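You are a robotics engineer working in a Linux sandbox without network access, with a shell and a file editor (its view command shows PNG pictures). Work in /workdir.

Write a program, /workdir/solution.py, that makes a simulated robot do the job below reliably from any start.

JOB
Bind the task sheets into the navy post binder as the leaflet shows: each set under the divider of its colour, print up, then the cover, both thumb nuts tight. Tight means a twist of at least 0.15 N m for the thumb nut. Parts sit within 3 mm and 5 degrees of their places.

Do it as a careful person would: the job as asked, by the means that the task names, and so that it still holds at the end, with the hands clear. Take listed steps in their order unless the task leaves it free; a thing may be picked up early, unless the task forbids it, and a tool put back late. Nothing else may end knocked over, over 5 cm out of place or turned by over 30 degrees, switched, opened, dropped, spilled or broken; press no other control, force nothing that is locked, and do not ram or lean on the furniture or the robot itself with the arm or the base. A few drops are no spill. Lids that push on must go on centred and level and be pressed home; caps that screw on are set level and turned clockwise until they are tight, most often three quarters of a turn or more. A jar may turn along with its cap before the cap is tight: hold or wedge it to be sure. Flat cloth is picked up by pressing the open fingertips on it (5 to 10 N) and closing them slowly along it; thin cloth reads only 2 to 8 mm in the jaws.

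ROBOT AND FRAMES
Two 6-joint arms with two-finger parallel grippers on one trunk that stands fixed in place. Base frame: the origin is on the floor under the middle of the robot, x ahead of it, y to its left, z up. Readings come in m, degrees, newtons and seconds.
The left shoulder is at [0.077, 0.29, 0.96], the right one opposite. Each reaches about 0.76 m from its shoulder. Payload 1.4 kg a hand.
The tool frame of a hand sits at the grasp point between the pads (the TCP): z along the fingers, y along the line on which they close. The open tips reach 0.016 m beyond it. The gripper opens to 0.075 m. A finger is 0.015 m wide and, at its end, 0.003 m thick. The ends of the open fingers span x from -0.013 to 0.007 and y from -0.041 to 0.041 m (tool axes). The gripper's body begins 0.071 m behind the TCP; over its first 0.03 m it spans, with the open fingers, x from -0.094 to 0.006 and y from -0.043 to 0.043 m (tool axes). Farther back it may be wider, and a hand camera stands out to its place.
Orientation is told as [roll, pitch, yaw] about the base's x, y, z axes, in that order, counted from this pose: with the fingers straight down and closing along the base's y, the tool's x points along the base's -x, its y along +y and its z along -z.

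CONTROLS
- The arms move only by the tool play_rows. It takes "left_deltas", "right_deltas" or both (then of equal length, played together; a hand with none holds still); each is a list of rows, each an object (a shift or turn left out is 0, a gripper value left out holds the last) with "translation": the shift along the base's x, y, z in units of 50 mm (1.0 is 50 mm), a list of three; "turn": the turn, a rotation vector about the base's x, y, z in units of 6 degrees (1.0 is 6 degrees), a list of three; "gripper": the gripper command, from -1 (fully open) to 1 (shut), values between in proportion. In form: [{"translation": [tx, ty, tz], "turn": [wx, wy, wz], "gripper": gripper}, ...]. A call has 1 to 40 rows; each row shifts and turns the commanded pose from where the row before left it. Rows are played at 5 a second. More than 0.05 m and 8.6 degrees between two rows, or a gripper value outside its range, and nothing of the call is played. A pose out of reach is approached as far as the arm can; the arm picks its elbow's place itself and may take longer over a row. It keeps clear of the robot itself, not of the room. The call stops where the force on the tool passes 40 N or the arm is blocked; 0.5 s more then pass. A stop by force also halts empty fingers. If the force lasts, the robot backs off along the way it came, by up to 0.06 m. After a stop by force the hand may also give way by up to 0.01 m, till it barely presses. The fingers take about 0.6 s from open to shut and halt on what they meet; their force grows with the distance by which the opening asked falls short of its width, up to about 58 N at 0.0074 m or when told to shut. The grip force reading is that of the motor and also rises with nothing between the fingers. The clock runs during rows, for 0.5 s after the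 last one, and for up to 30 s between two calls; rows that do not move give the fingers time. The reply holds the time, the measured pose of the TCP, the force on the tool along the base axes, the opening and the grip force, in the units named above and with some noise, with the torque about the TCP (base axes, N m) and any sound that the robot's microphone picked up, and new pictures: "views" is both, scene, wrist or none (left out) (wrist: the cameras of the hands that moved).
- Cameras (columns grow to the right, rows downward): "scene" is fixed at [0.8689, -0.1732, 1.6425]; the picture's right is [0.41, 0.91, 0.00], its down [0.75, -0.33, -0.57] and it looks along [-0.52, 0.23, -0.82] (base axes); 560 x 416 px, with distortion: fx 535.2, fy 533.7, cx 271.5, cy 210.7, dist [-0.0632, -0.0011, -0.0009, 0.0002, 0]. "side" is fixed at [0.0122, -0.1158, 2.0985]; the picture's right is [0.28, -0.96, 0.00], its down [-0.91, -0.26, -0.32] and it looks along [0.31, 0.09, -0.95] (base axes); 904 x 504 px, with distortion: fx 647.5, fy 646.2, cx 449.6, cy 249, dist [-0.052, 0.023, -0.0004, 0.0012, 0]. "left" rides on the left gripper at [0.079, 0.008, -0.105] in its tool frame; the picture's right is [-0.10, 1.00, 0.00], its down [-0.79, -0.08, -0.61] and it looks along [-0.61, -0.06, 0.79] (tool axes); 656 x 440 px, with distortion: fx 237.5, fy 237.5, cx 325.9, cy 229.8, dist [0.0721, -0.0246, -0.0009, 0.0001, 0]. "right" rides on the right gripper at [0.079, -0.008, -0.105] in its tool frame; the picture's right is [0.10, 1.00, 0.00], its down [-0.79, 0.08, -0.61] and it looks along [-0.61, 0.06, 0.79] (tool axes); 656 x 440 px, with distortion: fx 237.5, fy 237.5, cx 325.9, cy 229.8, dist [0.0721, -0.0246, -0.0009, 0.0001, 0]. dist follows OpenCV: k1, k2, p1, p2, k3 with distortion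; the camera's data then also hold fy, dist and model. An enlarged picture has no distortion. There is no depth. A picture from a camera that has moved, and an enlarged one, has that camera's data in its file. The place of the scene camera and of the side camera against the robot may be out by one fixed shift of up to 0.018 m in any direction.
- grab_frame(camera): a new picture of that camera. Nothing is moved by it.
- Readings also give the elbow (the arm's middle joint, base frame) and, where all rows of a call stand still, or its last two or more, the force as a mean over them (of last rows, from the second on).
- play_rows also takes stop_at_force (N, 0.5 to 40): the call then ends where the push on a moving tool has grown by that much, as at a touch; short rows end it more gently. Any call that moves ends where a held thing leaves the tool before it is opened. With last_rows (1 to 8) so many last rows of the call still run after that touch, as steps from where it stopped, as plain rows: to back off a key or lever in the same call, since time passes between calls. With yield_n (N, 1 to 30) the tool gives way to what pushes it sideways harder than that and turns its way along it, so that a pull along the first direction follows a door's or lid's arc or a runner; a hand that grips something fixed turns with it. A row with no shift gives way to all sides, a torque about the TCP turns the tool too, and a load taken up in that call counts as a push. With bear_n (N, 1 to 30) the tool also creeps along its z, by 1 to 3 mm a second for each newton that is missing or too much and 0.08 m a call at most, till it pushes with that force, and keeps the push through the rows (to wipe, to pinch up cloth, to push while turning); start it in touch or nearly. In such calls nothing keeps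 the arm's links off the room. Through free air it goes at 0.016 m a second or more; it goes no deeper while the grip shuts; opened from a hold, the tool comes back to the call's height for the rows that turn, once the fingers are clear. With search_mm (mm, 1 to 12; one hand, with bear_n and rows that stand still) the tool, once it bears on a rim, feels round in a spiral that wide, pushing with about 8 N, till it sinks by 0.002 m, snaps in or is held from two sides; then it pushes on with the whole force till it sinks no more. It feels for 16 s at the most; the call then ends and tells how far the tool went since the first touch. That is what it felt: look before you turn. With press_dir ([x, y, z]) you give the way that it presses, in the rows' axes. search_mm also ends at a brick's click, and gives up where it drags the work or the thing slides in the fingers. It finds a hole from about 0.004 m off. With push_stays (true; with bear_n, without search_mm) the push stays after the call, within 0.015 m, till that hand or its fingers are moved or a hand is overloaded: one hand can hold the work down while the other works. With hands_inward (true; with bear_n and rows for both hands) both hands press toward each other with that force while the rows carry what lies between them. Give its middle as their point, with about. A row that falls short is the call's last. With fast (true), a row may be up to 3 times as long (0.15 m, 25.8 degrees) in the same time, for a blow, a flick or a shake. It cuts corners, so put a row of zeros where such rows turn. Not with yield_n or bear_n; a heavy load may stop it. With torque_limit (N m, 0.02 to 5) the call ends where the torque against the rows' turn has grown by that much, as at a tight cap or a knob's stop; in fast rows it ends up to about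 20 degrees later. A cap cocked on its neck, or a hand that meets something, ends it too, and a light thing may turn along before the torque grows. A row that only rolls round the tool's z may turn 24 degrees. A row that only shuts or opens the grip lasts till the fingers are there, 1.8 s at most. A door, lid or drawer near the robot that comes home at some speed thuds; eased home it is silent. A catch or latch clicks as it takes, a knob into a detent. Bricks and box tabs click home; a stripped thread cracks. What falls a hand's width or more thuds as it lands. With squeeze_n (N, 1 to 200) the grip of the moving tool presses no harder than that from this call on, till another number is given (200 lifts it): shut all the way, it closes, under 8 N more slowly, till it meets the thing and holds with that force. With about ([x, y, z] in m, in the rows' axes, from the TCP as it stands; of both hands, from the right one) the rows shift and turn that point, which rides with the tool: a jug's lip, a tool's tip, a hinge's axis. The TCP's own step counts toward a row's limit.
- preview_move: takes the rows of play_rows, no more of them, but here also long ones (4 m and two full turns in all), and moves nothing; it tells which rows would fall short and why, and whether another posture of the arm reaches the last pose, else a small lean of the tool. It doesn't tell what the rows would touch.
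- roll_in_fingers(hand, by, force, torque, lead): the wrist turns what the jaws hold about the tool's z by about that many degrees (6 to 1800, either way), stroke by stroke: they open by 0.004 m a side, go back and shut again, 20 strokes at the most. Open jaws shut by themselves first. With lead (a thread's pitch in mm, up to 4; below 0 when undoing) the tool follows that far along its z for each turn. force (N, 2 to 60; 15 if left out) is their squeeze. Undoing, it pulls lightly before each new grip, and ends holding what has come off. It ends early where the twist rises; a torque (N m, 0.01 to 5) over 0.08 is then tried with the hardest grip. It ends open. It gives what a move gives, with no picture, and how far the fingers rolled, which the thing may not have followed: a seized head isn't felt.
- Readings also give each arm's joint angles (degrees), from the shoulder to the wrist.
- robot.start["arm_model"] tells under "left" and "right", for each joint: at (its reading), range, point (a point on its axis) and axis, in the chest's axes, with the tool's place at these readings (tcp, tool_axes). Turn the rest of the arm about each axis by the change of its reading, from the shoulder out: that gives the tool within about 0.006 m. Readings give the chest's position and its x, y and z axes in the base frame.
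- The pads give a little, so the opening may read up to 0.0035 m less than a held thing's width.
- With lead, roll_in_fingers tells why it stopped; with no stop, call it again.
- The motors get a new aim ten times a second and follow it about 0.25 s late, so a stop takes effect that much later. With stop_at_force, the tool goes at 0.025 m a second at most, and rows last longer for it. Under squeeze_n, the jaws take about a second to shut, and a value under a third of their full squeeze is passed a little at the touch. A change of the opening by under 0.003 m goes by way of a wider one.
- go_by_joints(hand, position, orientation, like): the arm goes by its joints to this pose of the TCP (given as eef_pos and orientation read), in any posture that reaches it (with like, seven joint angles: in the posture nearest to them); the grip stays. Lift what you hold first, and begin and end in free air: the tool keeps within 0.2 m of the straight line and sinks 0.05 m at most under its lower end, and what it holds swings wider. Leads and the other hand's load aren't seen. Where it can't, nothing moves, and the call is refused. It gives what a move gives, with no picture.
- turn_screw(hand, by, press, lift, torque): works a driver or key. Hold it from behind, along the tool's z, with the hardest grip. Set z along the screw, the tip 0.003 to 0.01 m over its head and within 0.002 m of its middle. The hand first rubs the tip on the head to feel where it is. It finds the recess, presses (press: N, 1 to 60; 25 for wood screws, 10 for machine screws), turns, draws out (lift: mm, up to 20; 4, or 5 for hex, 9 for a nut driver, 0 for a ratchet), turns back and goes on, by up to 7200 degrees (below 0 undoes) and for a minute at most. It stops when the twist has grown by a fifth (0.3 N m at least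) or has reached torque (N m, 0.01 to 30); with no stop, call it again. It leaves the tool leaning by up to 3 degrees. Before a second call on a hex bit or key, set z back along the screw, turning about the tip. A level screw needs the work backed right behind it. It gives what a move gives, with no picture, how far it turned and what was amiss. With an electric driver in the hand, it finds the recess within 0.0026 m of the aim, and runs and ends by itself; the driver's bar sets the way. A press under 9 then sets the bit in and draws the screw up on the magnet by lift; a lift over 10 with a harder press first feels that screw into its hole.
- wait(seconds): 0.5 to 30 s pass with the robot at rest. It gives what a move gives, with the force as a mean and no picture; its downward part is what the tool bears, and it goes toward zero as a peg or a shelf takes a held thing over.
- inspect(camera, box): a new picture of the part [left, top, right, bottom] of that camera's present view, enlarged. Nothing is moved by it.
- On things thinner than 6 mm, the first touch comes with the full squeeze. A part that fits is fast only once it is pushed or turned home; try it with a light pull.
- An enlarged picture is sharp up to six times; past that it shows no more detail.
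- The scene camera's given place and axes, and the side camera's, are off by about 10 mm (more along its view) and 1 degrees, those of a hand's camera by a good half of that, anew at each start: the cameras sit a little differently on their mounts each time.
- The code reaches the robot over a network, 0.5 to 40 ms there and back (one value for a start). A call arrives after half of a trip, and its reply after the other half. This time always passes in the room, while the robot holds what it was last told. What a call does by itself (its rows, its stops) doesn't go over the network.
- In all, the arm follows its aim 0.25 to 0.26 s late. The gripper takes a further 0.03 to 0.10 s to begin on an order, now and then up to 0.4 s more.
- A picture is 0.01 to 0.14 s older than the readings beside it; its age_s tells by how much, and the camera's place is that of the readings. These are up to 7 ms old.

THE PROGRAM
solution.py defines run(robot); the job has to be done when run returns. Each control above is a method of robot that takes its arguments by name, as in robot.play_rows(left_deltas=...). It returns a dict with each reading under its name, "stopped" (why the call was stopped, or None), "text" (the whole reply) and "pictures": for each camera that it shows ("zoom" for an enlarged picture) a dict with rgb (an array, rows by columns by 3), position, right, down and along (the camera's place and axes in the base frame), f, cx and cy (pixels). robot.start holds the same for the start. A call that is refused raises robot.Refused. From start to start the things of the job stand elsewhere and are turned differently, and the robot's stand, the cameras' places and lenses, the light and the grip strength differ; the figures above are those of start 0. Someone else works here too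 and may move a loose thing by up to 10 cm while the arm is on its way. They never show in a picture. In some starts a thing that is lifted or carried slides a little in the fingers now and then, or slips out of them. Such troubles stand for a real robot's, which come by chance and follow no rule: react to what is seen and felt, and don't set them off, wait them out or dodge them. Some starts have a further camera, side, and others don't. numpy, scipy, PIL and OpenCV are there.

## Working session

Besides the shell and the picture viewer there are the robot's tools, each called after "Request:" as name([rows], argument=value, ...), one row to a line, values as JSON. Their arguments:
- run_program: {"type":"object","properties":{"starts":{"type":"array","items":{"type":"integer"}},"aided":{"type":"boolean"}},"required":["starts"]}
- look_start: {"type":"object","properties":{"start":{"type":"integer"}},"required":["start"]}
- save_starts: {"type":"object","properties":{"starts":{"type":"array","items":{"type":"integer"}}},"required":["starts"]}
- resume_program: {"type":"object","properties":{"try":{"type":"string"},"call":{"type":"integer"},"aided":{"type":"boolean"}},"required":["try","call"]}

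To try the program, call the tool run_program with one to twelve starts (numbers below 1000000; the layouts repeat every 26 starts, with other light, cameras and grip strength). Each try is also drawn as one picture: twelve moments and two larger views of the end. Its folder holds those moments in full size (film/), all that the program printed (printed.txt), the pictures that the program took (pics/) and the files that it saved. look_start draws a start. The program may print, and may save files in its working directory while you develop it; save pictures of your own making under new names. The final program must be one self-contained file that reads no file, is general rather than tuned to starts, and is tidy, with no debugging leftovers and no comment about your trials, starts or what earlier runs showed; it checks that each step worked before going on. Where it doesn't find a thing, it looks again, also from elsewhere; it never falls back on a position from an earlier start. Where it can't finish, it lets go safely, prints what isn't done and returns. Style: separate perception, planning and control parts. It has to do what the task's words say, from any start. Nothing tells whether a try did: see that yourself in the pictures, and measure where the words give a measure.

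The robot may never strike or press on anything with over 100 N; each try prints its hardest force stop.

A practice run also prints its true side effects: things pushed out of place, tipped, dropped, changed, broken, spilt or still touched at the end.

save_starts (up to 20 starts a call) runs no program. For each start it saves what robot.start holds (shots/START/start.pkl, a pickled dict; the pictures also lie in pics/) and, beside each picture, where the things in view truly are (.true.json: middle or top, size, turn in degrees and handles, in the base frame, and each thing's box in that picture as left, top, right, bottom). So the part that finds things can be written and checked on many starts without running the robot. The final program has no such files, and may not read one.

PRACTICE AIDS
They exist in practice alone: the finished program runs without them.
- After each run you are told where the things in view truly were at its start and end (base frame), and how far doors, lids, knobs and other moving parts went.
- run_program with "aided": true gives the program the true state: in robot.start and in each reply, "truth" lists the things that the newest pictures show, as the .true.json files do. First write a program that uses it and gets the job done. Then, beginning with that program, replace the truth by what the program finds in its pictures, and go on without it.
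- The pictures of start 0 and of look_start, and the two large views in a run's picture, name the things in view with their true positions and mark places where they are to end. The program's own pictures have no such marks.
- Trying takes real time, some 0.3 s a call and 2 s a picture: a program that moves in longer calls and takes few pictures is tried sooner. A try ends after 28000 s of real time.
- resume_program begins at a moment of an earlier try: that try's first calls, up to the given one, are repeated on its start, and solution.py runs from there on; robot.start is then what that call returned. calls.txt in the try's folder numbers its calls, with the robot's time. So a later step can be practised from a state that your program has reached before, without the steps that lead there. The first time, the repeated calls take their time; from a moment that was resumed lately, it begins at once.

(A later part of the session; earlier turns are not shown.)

```bash
cd /workdir/dev; cat src/30_vision.py src/40_search.py
```

```text
# =============================================================================================
# Perception
# =============================================================================================

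# Tints as (log red/green, log blue/green) against the desk's wood, with their tolerance.
TINTS = {
    "wood": (0.0, 0.0, 0.11),
    "grey": (-0.08, 0.29, 0.13),
    "steel": (-0.06, 0.25, 0.13),
    "navy": (-0.31, 0.73, 0.22),
    "blue": (-0.58, 0.53, 0.22),
    "pale blue": (-0.20, 0.42, 0.17),
    "pink": (0.58, 0.43, 0.22),
    "pale pink": (0.14, 0.36, 0.16),
    "yellow": (0.22, -0.85, 0.35),
    "pale yellow": (-0.04, -0.13, 0.15),
}


class Picture:
    """A hand camera's picture. Points are given in the camera's frame."""

    def __init__(self, data, wood=(0.0, 0.0)):
        self.focal = np.array([data["f"], data.get("fy", data["f"])])
        self.centre = np.array([data["cx"], data["cy"]])
        self.distortion = np.array(data.get("dist", np.zeros(5)), float)
        self.size = np.array(data["rgb"].shape[1::-1])
        self.rgb = data["rgb"].astype(np.float32)
        self.wood = np.array(wood, np.float32)

    def project(self, points):
        flat = points[..., :2] / np.maximum(points[..., 2:], 1e-3)
        if self.distortion.any():
            k1, k2, p1, p2, _ = self.distortion
            x, y = flat[..., 0], flat[..., 1]
            r2 = np.minimum(x * x + y * y, 3.2)
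            scale = 1 + k1 * r2 + k2 * r2 * r2
            flat = np.stack([x * scale + 2 * p1 * x * y + p2 * (r2 + 2 * x * x),
                             y * scale + p1 * (r2 + 2 * y * y) + 2 * p2 * x * y], -1)
        return flat * self.focal + self.centre

    def contains(self, pixels, border=3):
        return ((pixels >= border) & (pixels <= self.size - 1 - border)).all(-1)

    def colours(self, pixels):
        flat = pixels.reshape(-1, 2).astype(np.float32)
        padded = np.pad(flat, ((0, -len(flat) % 1024), (0, 0))).reshape(-1, 1024, 2)
        values = cv2.remap(self.rgb, padded, None, cv2.INTER_LINEAR, borderMode=cv2.BORDER_REPLICATE)
        return values.reshape(-1, 3)[:len(flat)].reshape(pixels.shape[:-1] + (3,))

    def tint(self, colours):
        logs = np.log(colours + 6)
        return logs[..., ::2] - logs[..., 1:2] - self.wood

    def likeness(self, colours, tint):
        """From 0 to 1: how well colours match a tint (two numbers and a tolerance)."""
        tint = np.asarray(tint, np.float32)
        return np.exp(-0.5 * np.square(self.tint(colours) - tint[..., :2]).sum(-1) / tint[..., 2] ** 2)


class Edges:
    """Points on a thing's visible edges, with what is needed to find them in a picture."""

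    def __init__(self):
        self.runs = []

    def add(self, points, tangents, outward, colour=None, weight=1.0):
        """One edge. With a colour, that colour is expected inside of it and not outside."""
        count = len(points)
        tint = TINTS[colour] if colour else (0, 0, 1e3)
        self.runs.append([points] + [np.broadcast_to(v, (count, 3)) for v in (tangents, outward, tint)]
                         + [np.full(count, weight), np.full(count, len(self.runs))])
        return self

    def add_line(self, start, end, outward, colour=None, weight=1.0, spacing=2.5 * MM):
        count = int(np.linalg.norm(end - start) / spacing)
        if count >= 2:
            self.add(start + np.outer((np.arange(count) + 0.5) / count, end - start), unit(end - start),
                     outward, colour, weight)

    def add_box(self, box, eye, colour, pose=np.eye(4), creases=0.5):
        low, high = box
        local_eye = move(inverse(pose), eye)
        for axis in range(3):
            a, b = (axis + 1) % 3, (axis + 2) % 3
            for side_a, side_b in itertools.product((0, 1), repeat=2):
                start = low.copy()
                start[a], start[b] = box[side_a][a], box[side_b][b]
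                end = start.copy()
                end[axis] = high[axis]
                normals = np.eye(3)[[a, b]] * np.array([[2 * side_a - 1], [2 * side_b - 1]])
                facing = normals @ (local_eye - start) > 0
                outward = pose[:3, :3] @ normals.sum(0)
                if facing.sum() == 1:
                    self.add_line(move(pose, start), move(pose, end), outward, colour)
                elif facing.all() and creases:
                    self.add_line(move(pose, start), move(pose, end), outward, None, creases)
        return self

    def add_circle(self, centre, radius, colour=None, hole=False, weight=1.0, count=32, keep=None):
        angles = np.arange(count) * 2 * np.pi / count
        radial = np.c_[np.cos(angles), np.sin(angles), np.zeros(count)]
        radial = radial if keep is None else radial[keep(radial)]
        return self.add(centre + radius * radial, np.cross([0, 0, 1], radial), -radial if hole else radial,
                        colour, weight)

    def add_cylinder(self, axis, radius, foot, top, eye, weight=1.0, count=8):
        """The two flanks of an upright cylinder and the near half of its foot."""
        near = unit((eye - axis) * [1, 1, 0])
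        angle = np.arccos(min(1.0, radius / np.linalg.norm((eye - axis)[:2])))
        for side in (-angle, angle):
            outward = move(turn(0, 0, side), near)
            heights = np.outer(foot + (top - foot) * (np.arange(count) + 0.5) / count, [0, 0, 1])
            self.add(axis + radius * outward + heights, np.array([0.0, 0.0, 1.0]), outward, None, weight)
        return self.add_circle(axis + [0, 0, foot], radius, weight=weight, count=3 * count,
                               keep=lambda radial: radial @ near > np.cos(angle) + 0.2)

    def arrays(self):
        return [np.concatenate(column) for column in zip(*self.runs)]


@dataclass
class Screen:
    """What may hide things from a camera, in the camera's frame."""
    boxes: list      # (pose, (low, high))
    centres: np.ndarray = ()
    radii: np.ndarray = ()

    def hides(self, points, own_boxes=()):
        hidden = np.zeros(len(points), bool)
        for pose, (low, high) in list(self.boxes) + list(own_boxes):
            back = inverse(pose)
            eye = back[:3, 3]
            way = move(back, points) - eye
            way = np.where(np.abs(way) < 1e-9, 1e-9, way)
            first, last = (low - eye) / way, (high - eye) / way
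            enter, leave = np.minimum(first, last).max(1), np.maximum(first, last).min(1)
            hidden |= (enter < leave) & (enter < 1) & (leave > 0)
        if len(self.radii):
            ranges = np.linalg.norm(points, axis=1)
            along = np.clip((points / ranges[:, None]) @ self.centres.T, 0, ranges[:, None])
            hidden |= (np.square(self.centres).sum(1) - along ** 2 < self.radii ** 2).any(1)
        return hidden


class Probe:
    """The colours across each visible edge point of a thing at a guessed pose, in one picture."""

    def __init__(self, picture, shape, pose, screen, reach):
        edges, boxes = shape(inverse(pose)[:3, 3])
        points, tangents, outward, tints, weights, runs = edges.arrays()
        seen = move(pose, points)
        across = unit(np.cross(seen, tangents @ pose[:3, :3].T))
        across *= np.sign((across * (outward @ pose[:3, :3].T)).sum(1))[:, None]
        pixels = picture.project(seen)
        keep = (seen[:, 2] > 0.02) & picture.contains(pixels, 5)
        beside = seen + 0.4 * MM * across - 0.6 * MM * unit(seen)
        keep[keep] = ~screen.hides(beside[keep], [(pose @ at, box) for at, box in boxes])
        points, pixels, self.runs = points[keep], pixels[keep], runs[keep]
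        self.points, self.pixels, self.weights = points, pixels, weights[keep]
        self.count = len(points)
        if not self.count:
            return
        along = unit(picture.project(move(pose, points + 1e-4 * tangents[keep])) - pixels)
        normals = along[:, ::-1] * [1, -1]
        normals *= np.sign((normals * (picture.project((seen + 1e-4 * across)[keep]) - pixels)).sum(1))[:, None]
        self.normals = normals
        self.jacobian = np.stack([((picture.project(move(pose @ to_pose(step), points)) - pixels) * normals).sum(1)
                                  for step in 1e-5 * np.eye(6)], 1) / 1e-5
        self.reach = reach
        offsets = np.arange(-reach - 3, reach + 4)
        line = pixels[:, None] + offsets[:, None] * normals[:, None]
        colours = np.mean([picture.colours(line + s * along[:, None]) for s in (-1.2, 0, 1.2)], 0)
        slope = gaussian_filter1d(colours, 0.9, axis=1, order=1)
        self.slope = np.linalg.norm(slope, axis=2)[:, 3:-3]
        contrast = np.linalg.norm(slope / (gaussian_filter1d(colours, 2.0, axis=1) + 25), axis=2)[:, 3:-3]
        like = picture.likeness(gaussian_filter1d(colours, 0.7, axis=1), tints[keep][:, None])
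        fitting = np.where(tints[keep][:, 2:] > 1, 0.6,
                           0.2 + 0.4 * like[:, 1:-5] + 0.4 * np.clip(2 * (like[:, 1:-5] - like[:, 5:-1]), -0.4, 1))
        peak = self.slope >= np.maximum(np.roll(self.slope, 1, 1), np.roll(self.slope, -1, 1))
        peak &= picture.contains(line[:, 3:-3], 1)
        peak[:, [0, -1]] = False
        self.peaks = peak * fitting * contrast ** 2 / (contrast ** 2 + 0.06 ** 2)

    def nearest(self, expected, window):
        """For each point the best edge near the expected offset: its offset and its strength."""
        offsets = np.arange(-self.reach, self.reach + 1)
        best = (self.peaks * np.exp(-0.5 * ((offsets - expected[:, None]) / window) ** 2)).argmax(1)
        best, rows = np.clip(best, 1, 2 * self.reach - 1), np.arange(self.count)
        before, at, after = (self.slope[rows, best + i] for i in (-1, 0, 1))
        fraction = np.clip(0.5 * (after - before) / np.maximum(2 * at - before - after, 1e-6), -0.5, 0.5)
        return offsets[best] + fraction, self.peaks[rows, best]


@dataclass
class Fit:
    pose: np.ndarray
    information: np.ndarray
    share: float     # of the edge points in view that lie on an edge in the picture
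    count: int


def search_edges(probes, covariance, rng):
    """The pose step that puts the most edge points on edges: an annealed random search."""
    root = np.linalg.cholesky(covariance + 1e-14 * np.eye(6))
    chosen = [rng.permutation(probe.count)[:500 // len(probes)] for probe in probes]
    slopes = np.vstack([probe.jacobian[rows] for probe, rows in zip(probes, chosen)]) @ root
    peaks = np.vstack([probe.peaks[rows] * probe.weights[rows, None] for probe, rows in zip(probes, chosen)])
    reach, rows = probes[0].reach, np.arange(len(peaks))
    typical = np.sqrt(np.square(slopes).sum(1).mean())
    swarm, blur = rng.normal(size=(2500, 6)), max(1.0, typical / 2.5)
    for _ in range(9):
        offsets = np.arange(-reach, reach + 1)
        bell = np.exp(-0.5 * ((offsets[:, None] - offsets) / blur) ** 2)
        field = np.pad((peaks[:, :, None] * bell).max(1), ((0, 0), (1, 1)))
        at = np.clip(np.rint(swarm @ slopes.T).astype(int) + reach + 1, 0, 2 * reach + 2)
        score = field[rows, at].mean(1) - 0.0015 * np.square(swarm).sum(1)
        elite = swarm[np.argsort(-score)[:60]]
        pairs = rng.integers(0, len(elite), (3, 900))
        swarm = np.vstack([elite, elite[pairs[0] // 2] + 0.55 * (elite[pairs[1]] - elite[pairs[2]])])
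        blur = max(0.9, blur * 0.75)
    return root @ elite[0]


def fit_shape(pictures, shape, guess, covariance, screen):
    """The pose of a shape in a camera's frame, from pictures taken at one place."""
    rng = np.random.default_rng(0)
    pose, prior = guess, np.linalg.inv(covariance + 1e-14 * np.eye(6))

    def probe_all(reach):
        return [p for p in (Probe(picture, shape, pose, screen, reach) for picture in pictures) if p.count >= 6]

    for scale in (1.0, 0.15):
        probes = probe_all(4)
        if not probes:
            return Fit(guess, np.zeros((6, 6)), 0.0, 0)
        widest = max(np.sqrt(np.percentile(((p.jacobian @ covariance) * p.jacobian).sum(1), 85)) for p in probes)
        if scale * widest > 0.7:
            probes = probe_all(int(np.clip(2.5 * scale * widest + 3, 5, 60)))
            pose = pose @ to_pose(search_edges(probes, covariance * scale ** 2, rng))
    for window in (2.0, 1.2):
        probes = probe_all(6)
        if not probes:
            return Fit(guess, np.zeros((6, 6)), 0.0, 0)
        jacobian, step = np.vstack([p.jacobian for p in probes]), np.zeros(6)
        weights = np.concatenate([p.weights * np.minimum(1, 14 / np.bincount(p.runs)[p.runs]) for p in probes])
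        for _ in range(5):
            found, strength = map(np.concatenate, zip(*(p.nearest(p.jacobian @ step, window) for p in probes)))
            miss = found - jacobian @ step
            trust = weights * np.minimum(1, strength / 0.3) / (1 + (miss / (0.5 * window)) ** 2) ** 2 / 0.45 ** 2
            information = jacobian.T @ (jacobian * trust[:, None])
            step = np.linalg.solve(information + prior,
                                   jacobian.T @ (trust * found) - prior @ to_step(inverse(guess) @ pose))
        pose = pose @ to_pose(step)
    hit = (np.abs(found - jacobian @ step) < 1.2) & (strength > 0.06)
    return Fit(pose, information, np.average(hit, weights=np.concatenate([p.weights for p in probes])), len(hit))


# Corners of a finger's outline, in the tool's frame with the gripper shut.
FINGER = np.array([[4.6, 0, 16], [-8.5, 0, 16], [6.2, 1.9, 14.5], [6.9, 6.3, -13.3], [7.4, 23.7, -56.2],
                   [-45.1, 1.1, -31]]) * MM


def finger_shape(opening):
    def shape(_):
        edges = Edges()
        for side in (-1, 1):
            points = (FINGER + [0, opening / 2, 0]) * [1, side, 1]
            for a, b, outward, spacing in ((2, 3, (0, side, 0), 2), (3, 4, (0, side, 0), 2), (0, 2, (1, 0, 1), 0.8),
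                                           (0, 1, (0, 0, 1), 1.5), (1, 5, (-1, 0, 0), 3)):
                edges.add_line(points[a], points[b], np.array(outward, float), spacing=spacing * MM)
        return edges, []
    return shape


def binder_shape(count, plate=True, posts=True):
    """The binder with so many sheets in it: the plate's outline and the tips of the posts."""
    def shape(eye):
        edges = Edges().add_box(PLATE, eye, "navy", creases=0) if plate else Edges()
        for post in POSTS if posts else ():
            edges.add_cylinder(post, POST_RADIUS, THREAD_FOOT, POST_TOP - 2 * MM, eye, weight=2)
            edges.add_circle(post + [0, 0, POST_TOP], TIP_RADIUS, count=12)
        boxes = [(bound_pose(i), box) for i in range(count) for box in SHEETS[i].boxes]
        return edges, boxes
    return shape


def sheet_shape(sheet):
    def shape(eye):
        edges = Edges()
        for box in sheet.boxes:
            edges.add_box(box, eye, sheet.colour)
        for post in POSTS:
            edges.add_circle(post + [0, 0, np.sign(eye[2]) * sheet.thickness / 2], HOLE_RADIUS, hole=True)
        return edges, [(np.eye(4), box) for box in sheet.boxes]
    return shape


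def nut_shape(eye):
    top, waist = NUT_HEIGHT / 2, NUT_HEIGHT / 2 - NUT_WHEEL
    near, far = (top, waist) if eye[2] > 0 else (waist, top)
    edges = Edges().add_circle(np.array([0, 0, near]), NUT_FACE, "steel", weight=2, count=48)
    edges.add_circle(np.array([0, 0, np.sign(eye[2]) * top]), NUT_BORE, hole=True, weight=2, count=24)
    if eye[2] <= 0:
        edges.add_circle(np.array([0, 0, -top]), NUT_HUB, count=24)
    return edges.add_cylinder(np.zeros(3), NUT_FACE, far, near, eye, weight=0.6), []


def sorter_shape(sheets):
    def shape(eye):
        edges = Edges().add_box(SORTER_BASE, eye, "grey", creases=0)
        boxes = [(sheet.in_sorter, box) for sheet in sheets for box in sheet.boxes]
        for sheet in sheets:
            for box in sheet.boxes:
                edges.add_box(box, eye, sheet.colour, sheet.in_sorter)
        return edges, boxes + [(np.eye(4), SORTER_WALLS), (np.eye(4), SORTER_BASE)]
    return shape


WOOD_TINT = np.array([0.03, -0.23])


def desk_tint(picture, camera):
    """The tint of the desk's wood as this camera shows it: the commonest one near the usual."""
    seen = move(inverse(camera), grid(np.arange(0.25, 0.6, 0.006), np.arange(-0.4, 0.6, 0.006), [DESK_Z]))
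    pixels = picture.project(seen)
    tints = picture.tint(picture.colours(pixels[picture.contains(pixels) & (seen[:, 2] > 0.05)])) + picture.wood
    tint = WOOD_TINT
    for width in np.geomspace(0.14, 0.04, 12):
        weights = np.exp(-0.5 * np.square(tints - tint).sum(1) / width ** 2)
        tint = (weights @ tints + 1e-3 * tint) / (weights.sum() + 1e-3)
    return tint


class Paint:
    """Coloured points on the faces of a thing, and on the desk around it."""

    def __init__(self, parts, hollow=(), rim=None, spacing=0.03):
        self.boxes = [(pose, box) for pose, box, _ in parts] + [(np.eye(4), box) for box in hollow]
        rows = []
        for (pose, (low, high), colour), axis, side in itertools.product(parts, range(3), (0, 1)):
            counts = np.where(np.arange(3) == axis, 1, np.rint((high - low) / spacing + 0.2)).astype(int)
            points = low + (high - low) * grid(*[(np.arange(count) + 0.5) / max(count, 1) for count in counts])
            points[:, axis] = (low, high)[side][axis]
            normal = pose[:3, axis] * (2 * side - 1)
            rows += [(point + 0.5 * MM * normal, normal, colour, 1.0) for point in move(pose, points)]
        if rim is not None:
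            low, high = rim[0][:2] - 0.012, rim[1][:2] + 0.012
            shares = grid(np.linspace(0, 1, 8), np.linspace(0, 1, 10))
            rows += [(np.r_[low + (high - low) * share, 0], np.eye(3)[2], "wood", 0.6)
                     for share in shares if np.abs(share - 0.5).max() == 0.5]
        self.points, self.normals, colours, self.weights = map(np.array, zip(*rows))
        self.colours, self.kinds = np.unique(colours, return_inverse=True)

    def exposure(self, eye):
        """How much of each point shows to an eye in the thing's frame."""
        facing = (unit(eye - self.points) * self.normals).sum(1)
        shown = facing > 0
        to_eye = shift(*-eye)
        shown[shown] = ~Screen([(to_eye @ pose, box) for pose, box in self.boxes]).hides(self.points[shown] - eye)
        return self.weights * facing * shown


def search_paint(picture, camera, screen, paint, poses, sigmas):
    """The poses, from among and around the given ones, at which a thing's colours fit a picture: (score, pose)."""
    blurred = cv2.GaussianBlur(picture.rgb, (0, 0), 1.2)
    maps = np.array([2 * np.sqrt(picture.likeness(blurred, TINTS[colour])) - 1 for colour in paint.colours])
    back, exposures, rng = inverse(camera), {}, np.random.default_rng(0)

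    def score(pose, screened):
        eye = move(inverse(pose), camera[:3, 3])
        cell = tuple(np.rint(12 * unit(eye)))
        if cell not in exposures:
            exposures[cell] = paint.exposure(eye)
        shown = np.flatnonzero(exposures[cell])
        seen, weights = move(back @ pose, paint.points[shown]), exposures[cell][shown]
        pixels = picture.project(seen)
        inside = picture.contains(pixels, 1) & (seen[:, 2] > 0.05)
        if screened:
            inside &= ~screen.hides(seen)
        columns, rows = np.rint(pixels[inside]).astype(int).T
        return weights[inside] @ maps[paint.kinds[shown][inside], rows, columns] / (weights.sum() + 5)

    best = sorted(poses, key=lambda pose: -score(pose, False))[:40]
    best = sorted(((score(pose, True), pose) for pose in best), key=lambda pair: -pair[0])[:12]
    for scale in np.geomspace(1, 0.25, 5):
        tries = [pose @ to_pose(scale * sigmas * rng.normal(size=6)) for _, pose in best for _ in range(6)]
        best = sorted(best + [(score(pose, True), pose) for pose in tries], key=lambda pair: -pair[0])[:12]
    return best[0]


def sorter_paint(sheets):
    parts = [(sheet.in_sorter, sheet.body, sheet.colour) for sheet in sheets] + [(np.eye(4), SORTER_BASE, "grey")]
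    return Paint(parts, [SORTER_WALLS], SORTER_BASE)


def binder_paint(count):
    """The binder with so many sheets in it, about the middle of its plate."""
    back = inverse(PLATE_MIDDLE)
    parts = [(back, PLATE, "navy")] + [(back @ bound_pose(i), SHEETS[i].body, SHEETS[i].colour) for i in range(count)][-1:]
    return Paint(parts, rim=move(back, PLATE), spacing=0.025)


def from_above(picture, camera, xs, ys, height):
    """A picture laid flat on a level plane: its colours, and the plane's points in the camera's frame."""
    seen = move(inverse(camera), grid(xs, ys, [height])).reshape(len(xs), len(ys), 3)
    pixels = picture.project(seen)
    return picture.colours(pixels), seen, picture.contains(pixels) & (seen[..., 2] > 0.05)


def spot_nuts(picture, camera, screen, reach):
    """Places, the likeliest first, where a picture shows a steel disc with a hole: (score, point)."""
    cell, height = 1.25 * MM, DESK_Z + NUT_HEIGHT + 0.002
    xs, ys = (np.arange(low, high, cell) for low, high in zip(*reach))
    colours, seen, inside = from_above(picture, camera, xs, ys, height)
    colours = cv2.GaussianBlur(colours, (0, 0), 0.7)
    look = np.dstack([2.5 * picture.tint(colours), np.log(colours.mean(2) + 12)]).astype(np.float32)

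    def ring(radius):
        angles = np.arange(12) * np.pi / 6
        return [np.roll(look, tuple(np.rint(radius / cell * np.array([np.cos(a), np.sin(a)])).astype(int)), (0, 1))
                for a in angles]

    def differ(a, b):
        return np.linalg.norm(a - b, axis=-1)

    face = ring(0.0068)
    mean = np.mean(face, 0)
    uneven = np.mean([differ(sample, mean) for sample in face], 0)
    hole = differ(look, mean)
    rim = np.mean([np.tanh(differ(outer, inner) / 0.35) for outer, inner in zip(ring(0.016), face)], 0)
    steel = np.exp(-0.5 * np.square(mean[..., :2] / 2.5 - TINTS["steel"][:2]).sum(-1) / 0.15 ** 2)
    score = (inside * steel * rim * hole ** 2 / (hole ** 2 + (1.5 * uneven + 0.1) ** 2)).astype(np.float32)
    peaks = np.argwhere((score > 0.2) & (score == cv2.dilate(score, np.ones((25, 25)))))
    if len(peaks):
        peaks = peaks[~screen.hides(seen[tuple(peaks.T)])]
    spots = [(score[i, j], np.array([xs[i], ys[j], height - NUT_HEIGHT / 2])) for i, j in peaks]
    return sorted(spots, key=lambda spot: -spot[0])


def nut_postures():
    """The ways in which a nut may lie, each with the height of its middle and a handicap."""
    postures = [(np.eye(4), NUT_HEIGHT / 2, 0.0), (turn(np.pi, 0, 0), NUT_HEIGHT / 2, 0.04)]
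    for tilt, count, height in ((17, 4, 0.009), (39, 8, 0.010)):
        postures += [(turn(0, 0, 2 * np.pi * i / count) @ turn(0, tilt * DEG, 0), height, 0.04) for i in range(count)]
    return postures


def desk_span(picture, camera, screen, middle):
    """x of the near and of the far end of the bare desk on either side of a given x; None where it is not seen."""
    xs, ys = np.arange(0.1, 0.8, 0.005), np.arange(-0.04, 0.54, 0.005)
    colours, seen, known = from_above(picture, camera, xs, ys, DESK_Z)
    known &= ~screen.hides(seen.reshape(-1, 3)).reshape(known.shape)
    other = (known & (picture.likeness(colours, TINTS["wood"]) < 0.3)).astype(np.float32)
    near = xs[(xs < middle - 0.04) & (other.sum(1) > 0.5 * known.sum(1) + 5)]
    far = xs[(xs > middle + 0.04) & (cv2.blur(other, (17, 9)) > 0.55).any(1)]
    return near.max() if len(near) else None, far.min() if len(far) else None
```

```bash
cd /workdir/dev; cat src/45_eyes.py src/50_plan.py
```

```text
class Eyes:
    """Takes pictures and brings what they show into the belief."""

    def __init__(self, robot, scene):
        self.robot, self.scene, self.belief = robot, scene, scene.belief
        self.fixed = [camera for camera in robot.start["pictures"] if camera not in HANDS]
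        self.wood = {camera: desk_tint(Picture(data), self.place_of(camera))
                     for camera, data in robot.start["pictures"].items()}

    def place_of(self, camera):
        return self.scene.pose(f"{camera} camera")

    def look(self, camera, *details):
        """A picture, followed by an enlargement for each set of points in the base frame that is in view."""
        reply = self.robot.grab_frame(camera=camera)
        if "left_eef_pos" in reply:
            self.belief.take_readings(reply)
        wide = Picture(reply["pictures"][camera], self.wood[camera])
        return [wide] + [zoom for points in details for zoom in self.enlarge(camera, wide, points)]

    def enlarge(self, camera, wide, points):
        """A list with an enlargement round some points, empty if they are out of view."""
        seen = move(inverse(self.place_of(camera)), points)
        pixels = wide.project(seen)
        middle, half = (pixels.max(0) + pixels.min(0)) / 2, (pixels.max(0) - pixels.min(0)) / 2
        if seen[:, 2].min() < 0.02 or not wide.contains(middle, 0):
            return []
        half = wide.size / 2 * np.clip((2 * half / wide.size).max(), 1 / 6, 0.8)
        middle = np.clip(middle, half, wide.size - half)
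        box = np.rint(np.r_[middle - half, middle + half]).astype(int).tolist()
        return [Picture(self.robot.inspect(camera=camera, box=box)["pictures"]["zoom"], self.wood[camera])]

    def round_posts(self, back=0.0):
        """The region to enlarge for the posts' tips and the holes of a sheet that is held so far back."""
        return move(self.scene.pose("binder"), grid([-0.022, 0.02 + back], [-0.052, 0.052], [0.02, 0.045 + back / 2]))

    def round_nut(self, name):
        return self.scene.pose(name)[:3, 3] + grid(*[[-0.022, 0.022]] * 3)

    def screen(self, camera, without=(), margin=0.0):
        scene, back = self.scene, inverse(self.place_of(camera))
        solids = scene.solids(without=("desk", "rear", "unseen", "beam", *without)) + [(np.eye(4), BEAM_SLAB)]
        solids += [(scene.pose(name), box) for name in scene.held.values()
                   if name and name not in without for box in scene.boxes(name)]
        centres, radii = map(np.concatenate, zip(*(scene.balls(h, camera=h != camera, load=False) for h in HANDS)))
        return Screen([(back @ pose, (low - margin, high + margin)) for pose, (low, high) in solids],
                      move(back, centres), radii + 2 * MM)

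    # ----- things where they are expected -----

    def fit(self, camera, name, shape, pictures, without=()):
        guess, doubt = self.scene.pose(name, f"{camera} camera"), 2 * self.belief.doubt(name, f"{camera} camera")
        screen = Screen([]) if name == camera else self.screen(camera, (name, *without))
        fit = fit_shape(pictures[:1], shape, guess, doubt, screen)
        if len(pictures) > 1:
            if fit.share > 0.6 and fit.count > 80:
                guess, doubt = fit.pose, np.linalg.inv(np.linalg.inv(doubt) + fit.information / 16)
            fit = fit_shape(pictures, shape, guess, doubt, screen)
        return fit

    def measure(self, camera, name, shape, pictures, without=(), share=0.6, count=40):
        """Fit a thing where it is expected, and tell if it is there."""
        fit = self.fit(camera, name, shape, pictures, without)
        seen = fit.share >= share and fit.count >= count
        if seen:
            self.belief.observe(name, f"{camera} camera", fit.pose, fit.information)
        return seen

    def fingers(self, hand):
        """Learn from the open fingers how the camera sits on its hand."""
        tips = move(self.scene.pose(hand), grid([-0.025, 0.015], [-0.055, 0.055], [-0.015, 0.025]))
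        return self.measure(hand, hand, finger_shape(self.belief.opening[hand]), self.look(hand, tips), share=0.75)

    def sorter(self, hand, pictures):
        sheets = self.scene.filed
        return self.measure(hand, "sorter", sorter_shape(sheets), pictures, [s.name for s in sheets], 0.55, 100)

    def sheet(self, hand, sheet, pictures, without=()):
        return self.measure(hand, sheet.name, sheet_shape(sheet), pictures, without, count=80)

    def binder(self, hand, pictures):
        """Measure the binder; once the cover hides its plate, by way of the cover."""
        count = self.scene.bound
        if count < len(SHEETS):
            return self.measure(hand, "binder", binder_shape(count), pictures, count=80)
        self.belief.loosen(SHEETS[-1].name, spread((0.3 * MM, 0.3 * MM, 0), (0, 0, 0.2 * DEG)))
        return self.sheet(hand, SHEETS[-1], pictures, without=["binder"])

    def posts(self, hand, pictures):
        return self.measure(hand, "binder", binder_shape(self.scene.bound, plate=False), pictures, count=25)

    def nut(self, hand, name, pictures=None):
        pictures = pictures or self.look(hand, self.round_nut(name))
        return self.measure(hand, name, nut_shape, pictures, share=0.68, count=50)

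    # ----- things anywhere on the desk -----

    def spot(self, camera, name, picture):
        """The sorter or the binder by its colours: how well it fits, and its pose."""
        scene = self.scene
        if name == "sorter":
            paint, without = sorter_paint(scene.filed), [sheet.name for sheet in scene.filed]
            places = grid(np.arange(0.28, 0.62, 0.03), np.arange(-0.4, 0.3, 0.02), np.arange(-24, 25, 12) * DEG)
        else:
            paint, without = binder_paint(scene.bound), list(scene.screwed.values())
            places = grid(np.arange(0.24, 0.64, 0.04), np.arange(-0.3, 0.7, 0.04), np.arange(0, 360, 20) * DEG)
        score, pose = search_paint(picture, self.place_of(camera), self.screen(camera, (name, *without)), paint,
                                   [on_desk(*place) for place in places], spread((0.015, 0.012, 0), (0, 0, 8 * DEG)))
        return score, pose if name == "sorter" else pose @ inverse(PLATE_MIDDLE)

    def hint(self, name):
        """Where the fixed cameras see the sorter or the binder, or None."""
        score, pose = max((self.spot(camera, name, self.look(camera)[0]) for camera in self.fixed),
                          key=lambda pair: pair[0])
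        return pose if score > 0.25 else None

    def settle_on(self, hand, name, pose):
        """Start a thing afresh at a pose that a hand's camera has just seen roughly."""
        seen = inverse(self.place_of(hand)) @ pose
        self.belief.place(name, pose, lying(0.05, 15 * DEG))
        self.belief.observe(name, f"{hand} camera", seen, np.diag(spread(0.012, 5 * DEG) ** -2.0))

    def find_sorter(self, hand):
        pictures = self.look(hand)
        score, pose = self.spot(hand, "sorter", pictures[0])
        if score < 0.3:
            return False
        self.settle_on(hand, "sorter", pose)
        for sheet in self.scene.filed:
            if not self.scene.knows(sheet.name):
                self.belief.place(sheet.name, sheet.in_sorter, IN_SLOT, "sorter")
        return self.sorter(hand, pictures)

    def find_binder(self, hand):
        """Find the plate, then see at which of its two long edges the posts stand."""
        pictures, scene = self.look(hand), self.scene
        score, pose = self.spot(hand, "binder", pictures[0])
        if score < 0.3:
            return False
        ways = []
        for side in (0, np.pi):
            self.settle_on(hand, "binder", pose @ PLATE_MIDDLE @ turn(0, 0, side) @ inverse(PLATE_MIDDLE))
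            outline = (sheet_shape(SHEETS[-1]), SHEETS[-1].name) if scene.bound == len(SHEETS) else (binder_shape(scene.bound, posts=False), "binder")
            if self.measure(hand, outline[1], outline[0], pictures, ["binder", *scene.screwed.values()], count=80):
                zooms = self.enlarge(hand, pictures[0], self.round_posts())
                fits = [self.fit(hand, "binder", binder_shape(scene.bound, plate=False), zooms or pictures)]
                fits += [self.fit(hand, name, nut_shape, zooms or pictures) for name in scene.screwed.values()]
                ways.append((max(fit.share * (fit.count > 20) for fit in fits), scene.pose("binder"), zooms))
        ways.sort(key=lambda way: -way[0])
        if not ways or ways[0][0] < max([0.5] + [way[0] + 0.15 for way in ways[1:]]):
            return False
        self.settle_on(hand, "binder", ways[0][1])
        return self.binder(hand, pictures + ways[0][2])

    def nut_spots(self, camera, picture):
        """Where a picture shows what may be a nut that is not known yet."""
        scene = self.scene
        spots = spot_nuts(picture, self.place_of(camera), self.screen(camera, ["binder"], -2 * MM),
                          ((scene.front - 0.03, -0.55), (scene.back + 0.04, 0.7)))
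        known = [scene.pose(name)[:3, 3] for name in scene.nuts]
        apart = 0.02 if camera in HANDS else 0.045
        return [(score, point) for score, point in spots
                if score > 0.52 and all(np.linalg.norm((point - other)[:2]) > apart for other in known)]

    def find_nuts(self, hand, wide, tries=3, near=None):
        """Take up to so many close looks at what may be nuts, and note those that are."""
        spots = self.nut_spots(hand, wide)
        if near is not None:
            spots.sort(key=lambda spot: 4 * min(0.06, np.linalg.norm((spot[1] - near)[:2])) - spot[0])
        for _, point in spots[:tries]:
            if len(self.scene.nuts) == len(POSTS):
                return
            camera = self.place_of(hand)
            eye, bore = camera[:3, 3], point + [0, 0, NUT_HEIGHT / 2]
            pictures = self.enlarge(hand, wide, point + grid(*[[-0.022, 0.022]] * 3)) or [wide]
            screen, fits = self.screen(hand, ["binder", "sorter"]), []
            for posture, height, handicap in nut_postures():
                axis = posture[:3, 2] * np.sign(posture[2, 2]) * NUT_HEIGHT / 2
                level = self.scene.support(point) + height + axis[2]
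                pose = shift(*eye + (bore - eye) * (level - eye[2]) / (bore[2] - eye[2]) - axis) @ posture
                fit = fit_shape(pictures, nut_shape, inverse(camera) @ pose,
                                np.diag(spread(3 * MM, (6 * DEG, 6 * DEG, 0)) ** 2), screen)
                fits.append((fit.share - handicap if fit.count > 60 else 0, fit))
            share, fit = max(fits, key=lambda pair: pair[0])
            if share > 0.7:
                name = next(f"thumb nut {i}" for i in (1, 2) if f"thumb nut {i}" not in self.scene.nuts)
                self.belief.place(name, camera @ fit.pose, spread(0.015, (10 * DEG, 10 * DEG, 0)))
                self.belief.observe(name, f"{hand} camera", fit.pose, fit.information)
                self.scene.nuts.append(name)

    def desk(self, hand, picture):
        middle = self.scene.pose("sorter")[0, 3]
        return desk_span(picture, self.place_of(hand), self.screen(hand, margin=0.012), middle)


# =============================================================================================
# Planning
# =============================================================================================

JOINT_MARGIN = np.array([4, 4, 14, 4, 12, 4]) * DEG
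TRANSIT_CLEARANCE = 20 * MM
ARM_GAP = 15 * MM       # the arms keep this much farther from each other than from things


def upright(x, y, z, yaw=0.0, tilt=0.0, lean=0.0):
    """A tool pose with the fingers down, tilted away from its camera's side, leant to the left, then turned."""
    return shift(x, y, z) @ turn(0, 0, yaw) @ turn(lean, 0, 0) @ FINGERS_DOWN @ turn(0, -tilt, 0)


class Room:
    """The free room of one arm, as the scene stands now. Joint angles are true ones."""

    def __init__(self, scene, hand, without=(), opening=None, empty=False, alone=False):
        self.arm = scene.belief.arms[hand]
        self.here = scene.belief.true_joints(hand)
        self.error = self.here - scene.belief.joints[hand]
        self.opening = scene.belief.opening[hand] if opening is None else opening
        self.load = None if empty else scene.load(hand)
        self.solids = scene.solids(without)
        self.other = None if alone else scene.balls(OTHER[hand])
        self.front, self.margin = scene.front, JOINT_MARGIN

    def slack(self, joints):
        return self.arm.slack(joints - self.error, self.margin)

    def clearance(self, joints):
        centres, radii = arm_balls(self.arm, joints, self.opening, self.load)
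        gap = np.min([(box_distance(centres, pose, box) - radii).min(-1) for pose, box in self.solids], 0)
        if self.other is not None:
            gap = np.minimum(gap, ball_gap(centres, radii, *self.other) - ARM_GAP)
        if self.load is not None:
            load = centres[..., -len(self.load):, :]
            apart = np.linalg.norm(load[..., None, :] - centres[..., None, :6, :], axis=-1)
            over_desk = load[..., 0].mean(-1) - self.front - 0.01
            gap = np.minimum(gap, np.minimum((apart - radii[:6]).min((-1, -2)), over_desk))
        return gap

    def reach(self, pose, near=None, clearance=None):
        """Joint angles for a tool pose, or None if it is out of reach or has less than that clearance."""
        joints = self.arm.solve(pose, near)
        if joints is None or self.slack(joints) < 0 or (clearance is not None and self.clearance(joints) < clearance):
            return None
        return joints

    def line(self, poses, near=None, clearance=None):
        """Joint angles along straight ways through poses, or None."""
        path = [self.reach(poses[0], near)]
        for start, end in zip(poses, poses[1:]):
            step = to_step(inverse(start) @ end)
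            count = int(max(np.linalg.norm(step[:3]) / 0.012, np.linalg.norm(step[3:]) / (5 * DEG))) + 1
            for i in range(1, count + 1):
                if path[-1] is not None:
                    path.append(self.reach(between(start, end, i / count), path[-1]))
        if path[-1] is None or (clearance is not None and self.clearance(np.array(path)).min() < clearance):
            return None

    def route(self, goal):
        """A way through free air to the goal's joint angles: straight if it can be, else by random trees."""
        ends = np.array([self.here, goal])
        at_ends, slack = self.clearance(ends) - 2 * MM, min(0.0, self.slack(ends).min() - 1e-3)

        def free(a, b):
            steps = np.linspace(a, b, int(np.abs(b - a).max() / (2 * DEG)) + 2)
            for part in (steps[::-4], steps):
                eased = (at_ends + 0.06 * np.linalg.norm(part[:, None] - ends, axis=2)).min(1)
                if (self.clearance(part) < np.minimum(TRANSIT_CLEARANCE, eased)).any():
                    return False
            return self.slack(b) >= slack

        if free(*ends):
            return ends
        rng = np.random.default_rng(0)
        trees = [[(ends[0], None)], [(ends[1], None)]]
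        for attempt in range(1500):
            aim = ends[0] + rng.random() * (ends[1] - ends[0]) + rng.normal(size=6) * rng.uniform(8, 35) * DEG
            own, other = trees[attempt % 2], trees[1 - attempt % 2]
            parent = min(own, key=lambda node: np.linalg.norm(node[0] - aim))
            step = aim - parent[0]
            joints = parent[0] + step * min(1.0, 25 * DEG / np.linalg.norm(step))
            if not free(parent[0], joints):
                continue
            own.append((joints, parent))
            partner = min(other, key=lambda node: np.linalg.norm(node[0] - joints))
            if free(joints, partner[0]):
                path = branch(own[-1])[::-1] + branch(partner)
                return shortened(path if attempt % 2 == 0 else path[::-1], free)
        raise Trouble("no free way for the arm")


def ball_gap(centres, radii, other_centres, other_radii):
    squares = (np.square(centres).sum(-1)[..., None] + np.square(other_centres).sum(-1)
               - 2 * centres @ other_centres.T)
    return (np.sqrt(np.maximum(squares, 0)) - radii[:, None] - other_radii).min((-1, -2))


def branch(node):
    return [node[0]] + (branch(node[1]) if node[1] else [])


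def shortened(path, free):
    for _ in range(2):
        points = [a + (b - a) * share for a, b in zip(path, path[1:]) for share in (0, 0.5)] + [path[-1]]
        path, at = [points[0]], 0
        while at < len(points) - 1:
            at = next((i for i in range(len(points) - 1, at + 1, -1) if free(points[at], points[i])), at + 1)
            path.append(points[at])


def viewpoints(scene, hand, point, distance=0.27, yaws=(0, -25, 25, -50, 50, -75, 75), tilts=(0, 12, 24, 36)):
    """Joint angles, the likeliest first, at which a hand's camera has a point in view above the fingers."""
    room = Room(scene, hand)
    in_tool = move(scene.pose(f"{hand} camera", hand), distance * unit(np.array([0.0, -0.32, 1.0])))
    for yaw, tilt in sorted(itertools.product(yaws, tilts), key=lambda pair: abs(pair[0] - yaws[0]) + 2 * pair[1]):
        joints = room.reach(upright(*point, yaw * DEG, tilt * DEG) @ shift(*-in_tool), clearance=TRANSIT_CLEARANCE)
        if joints is not None:
            yield joints
```

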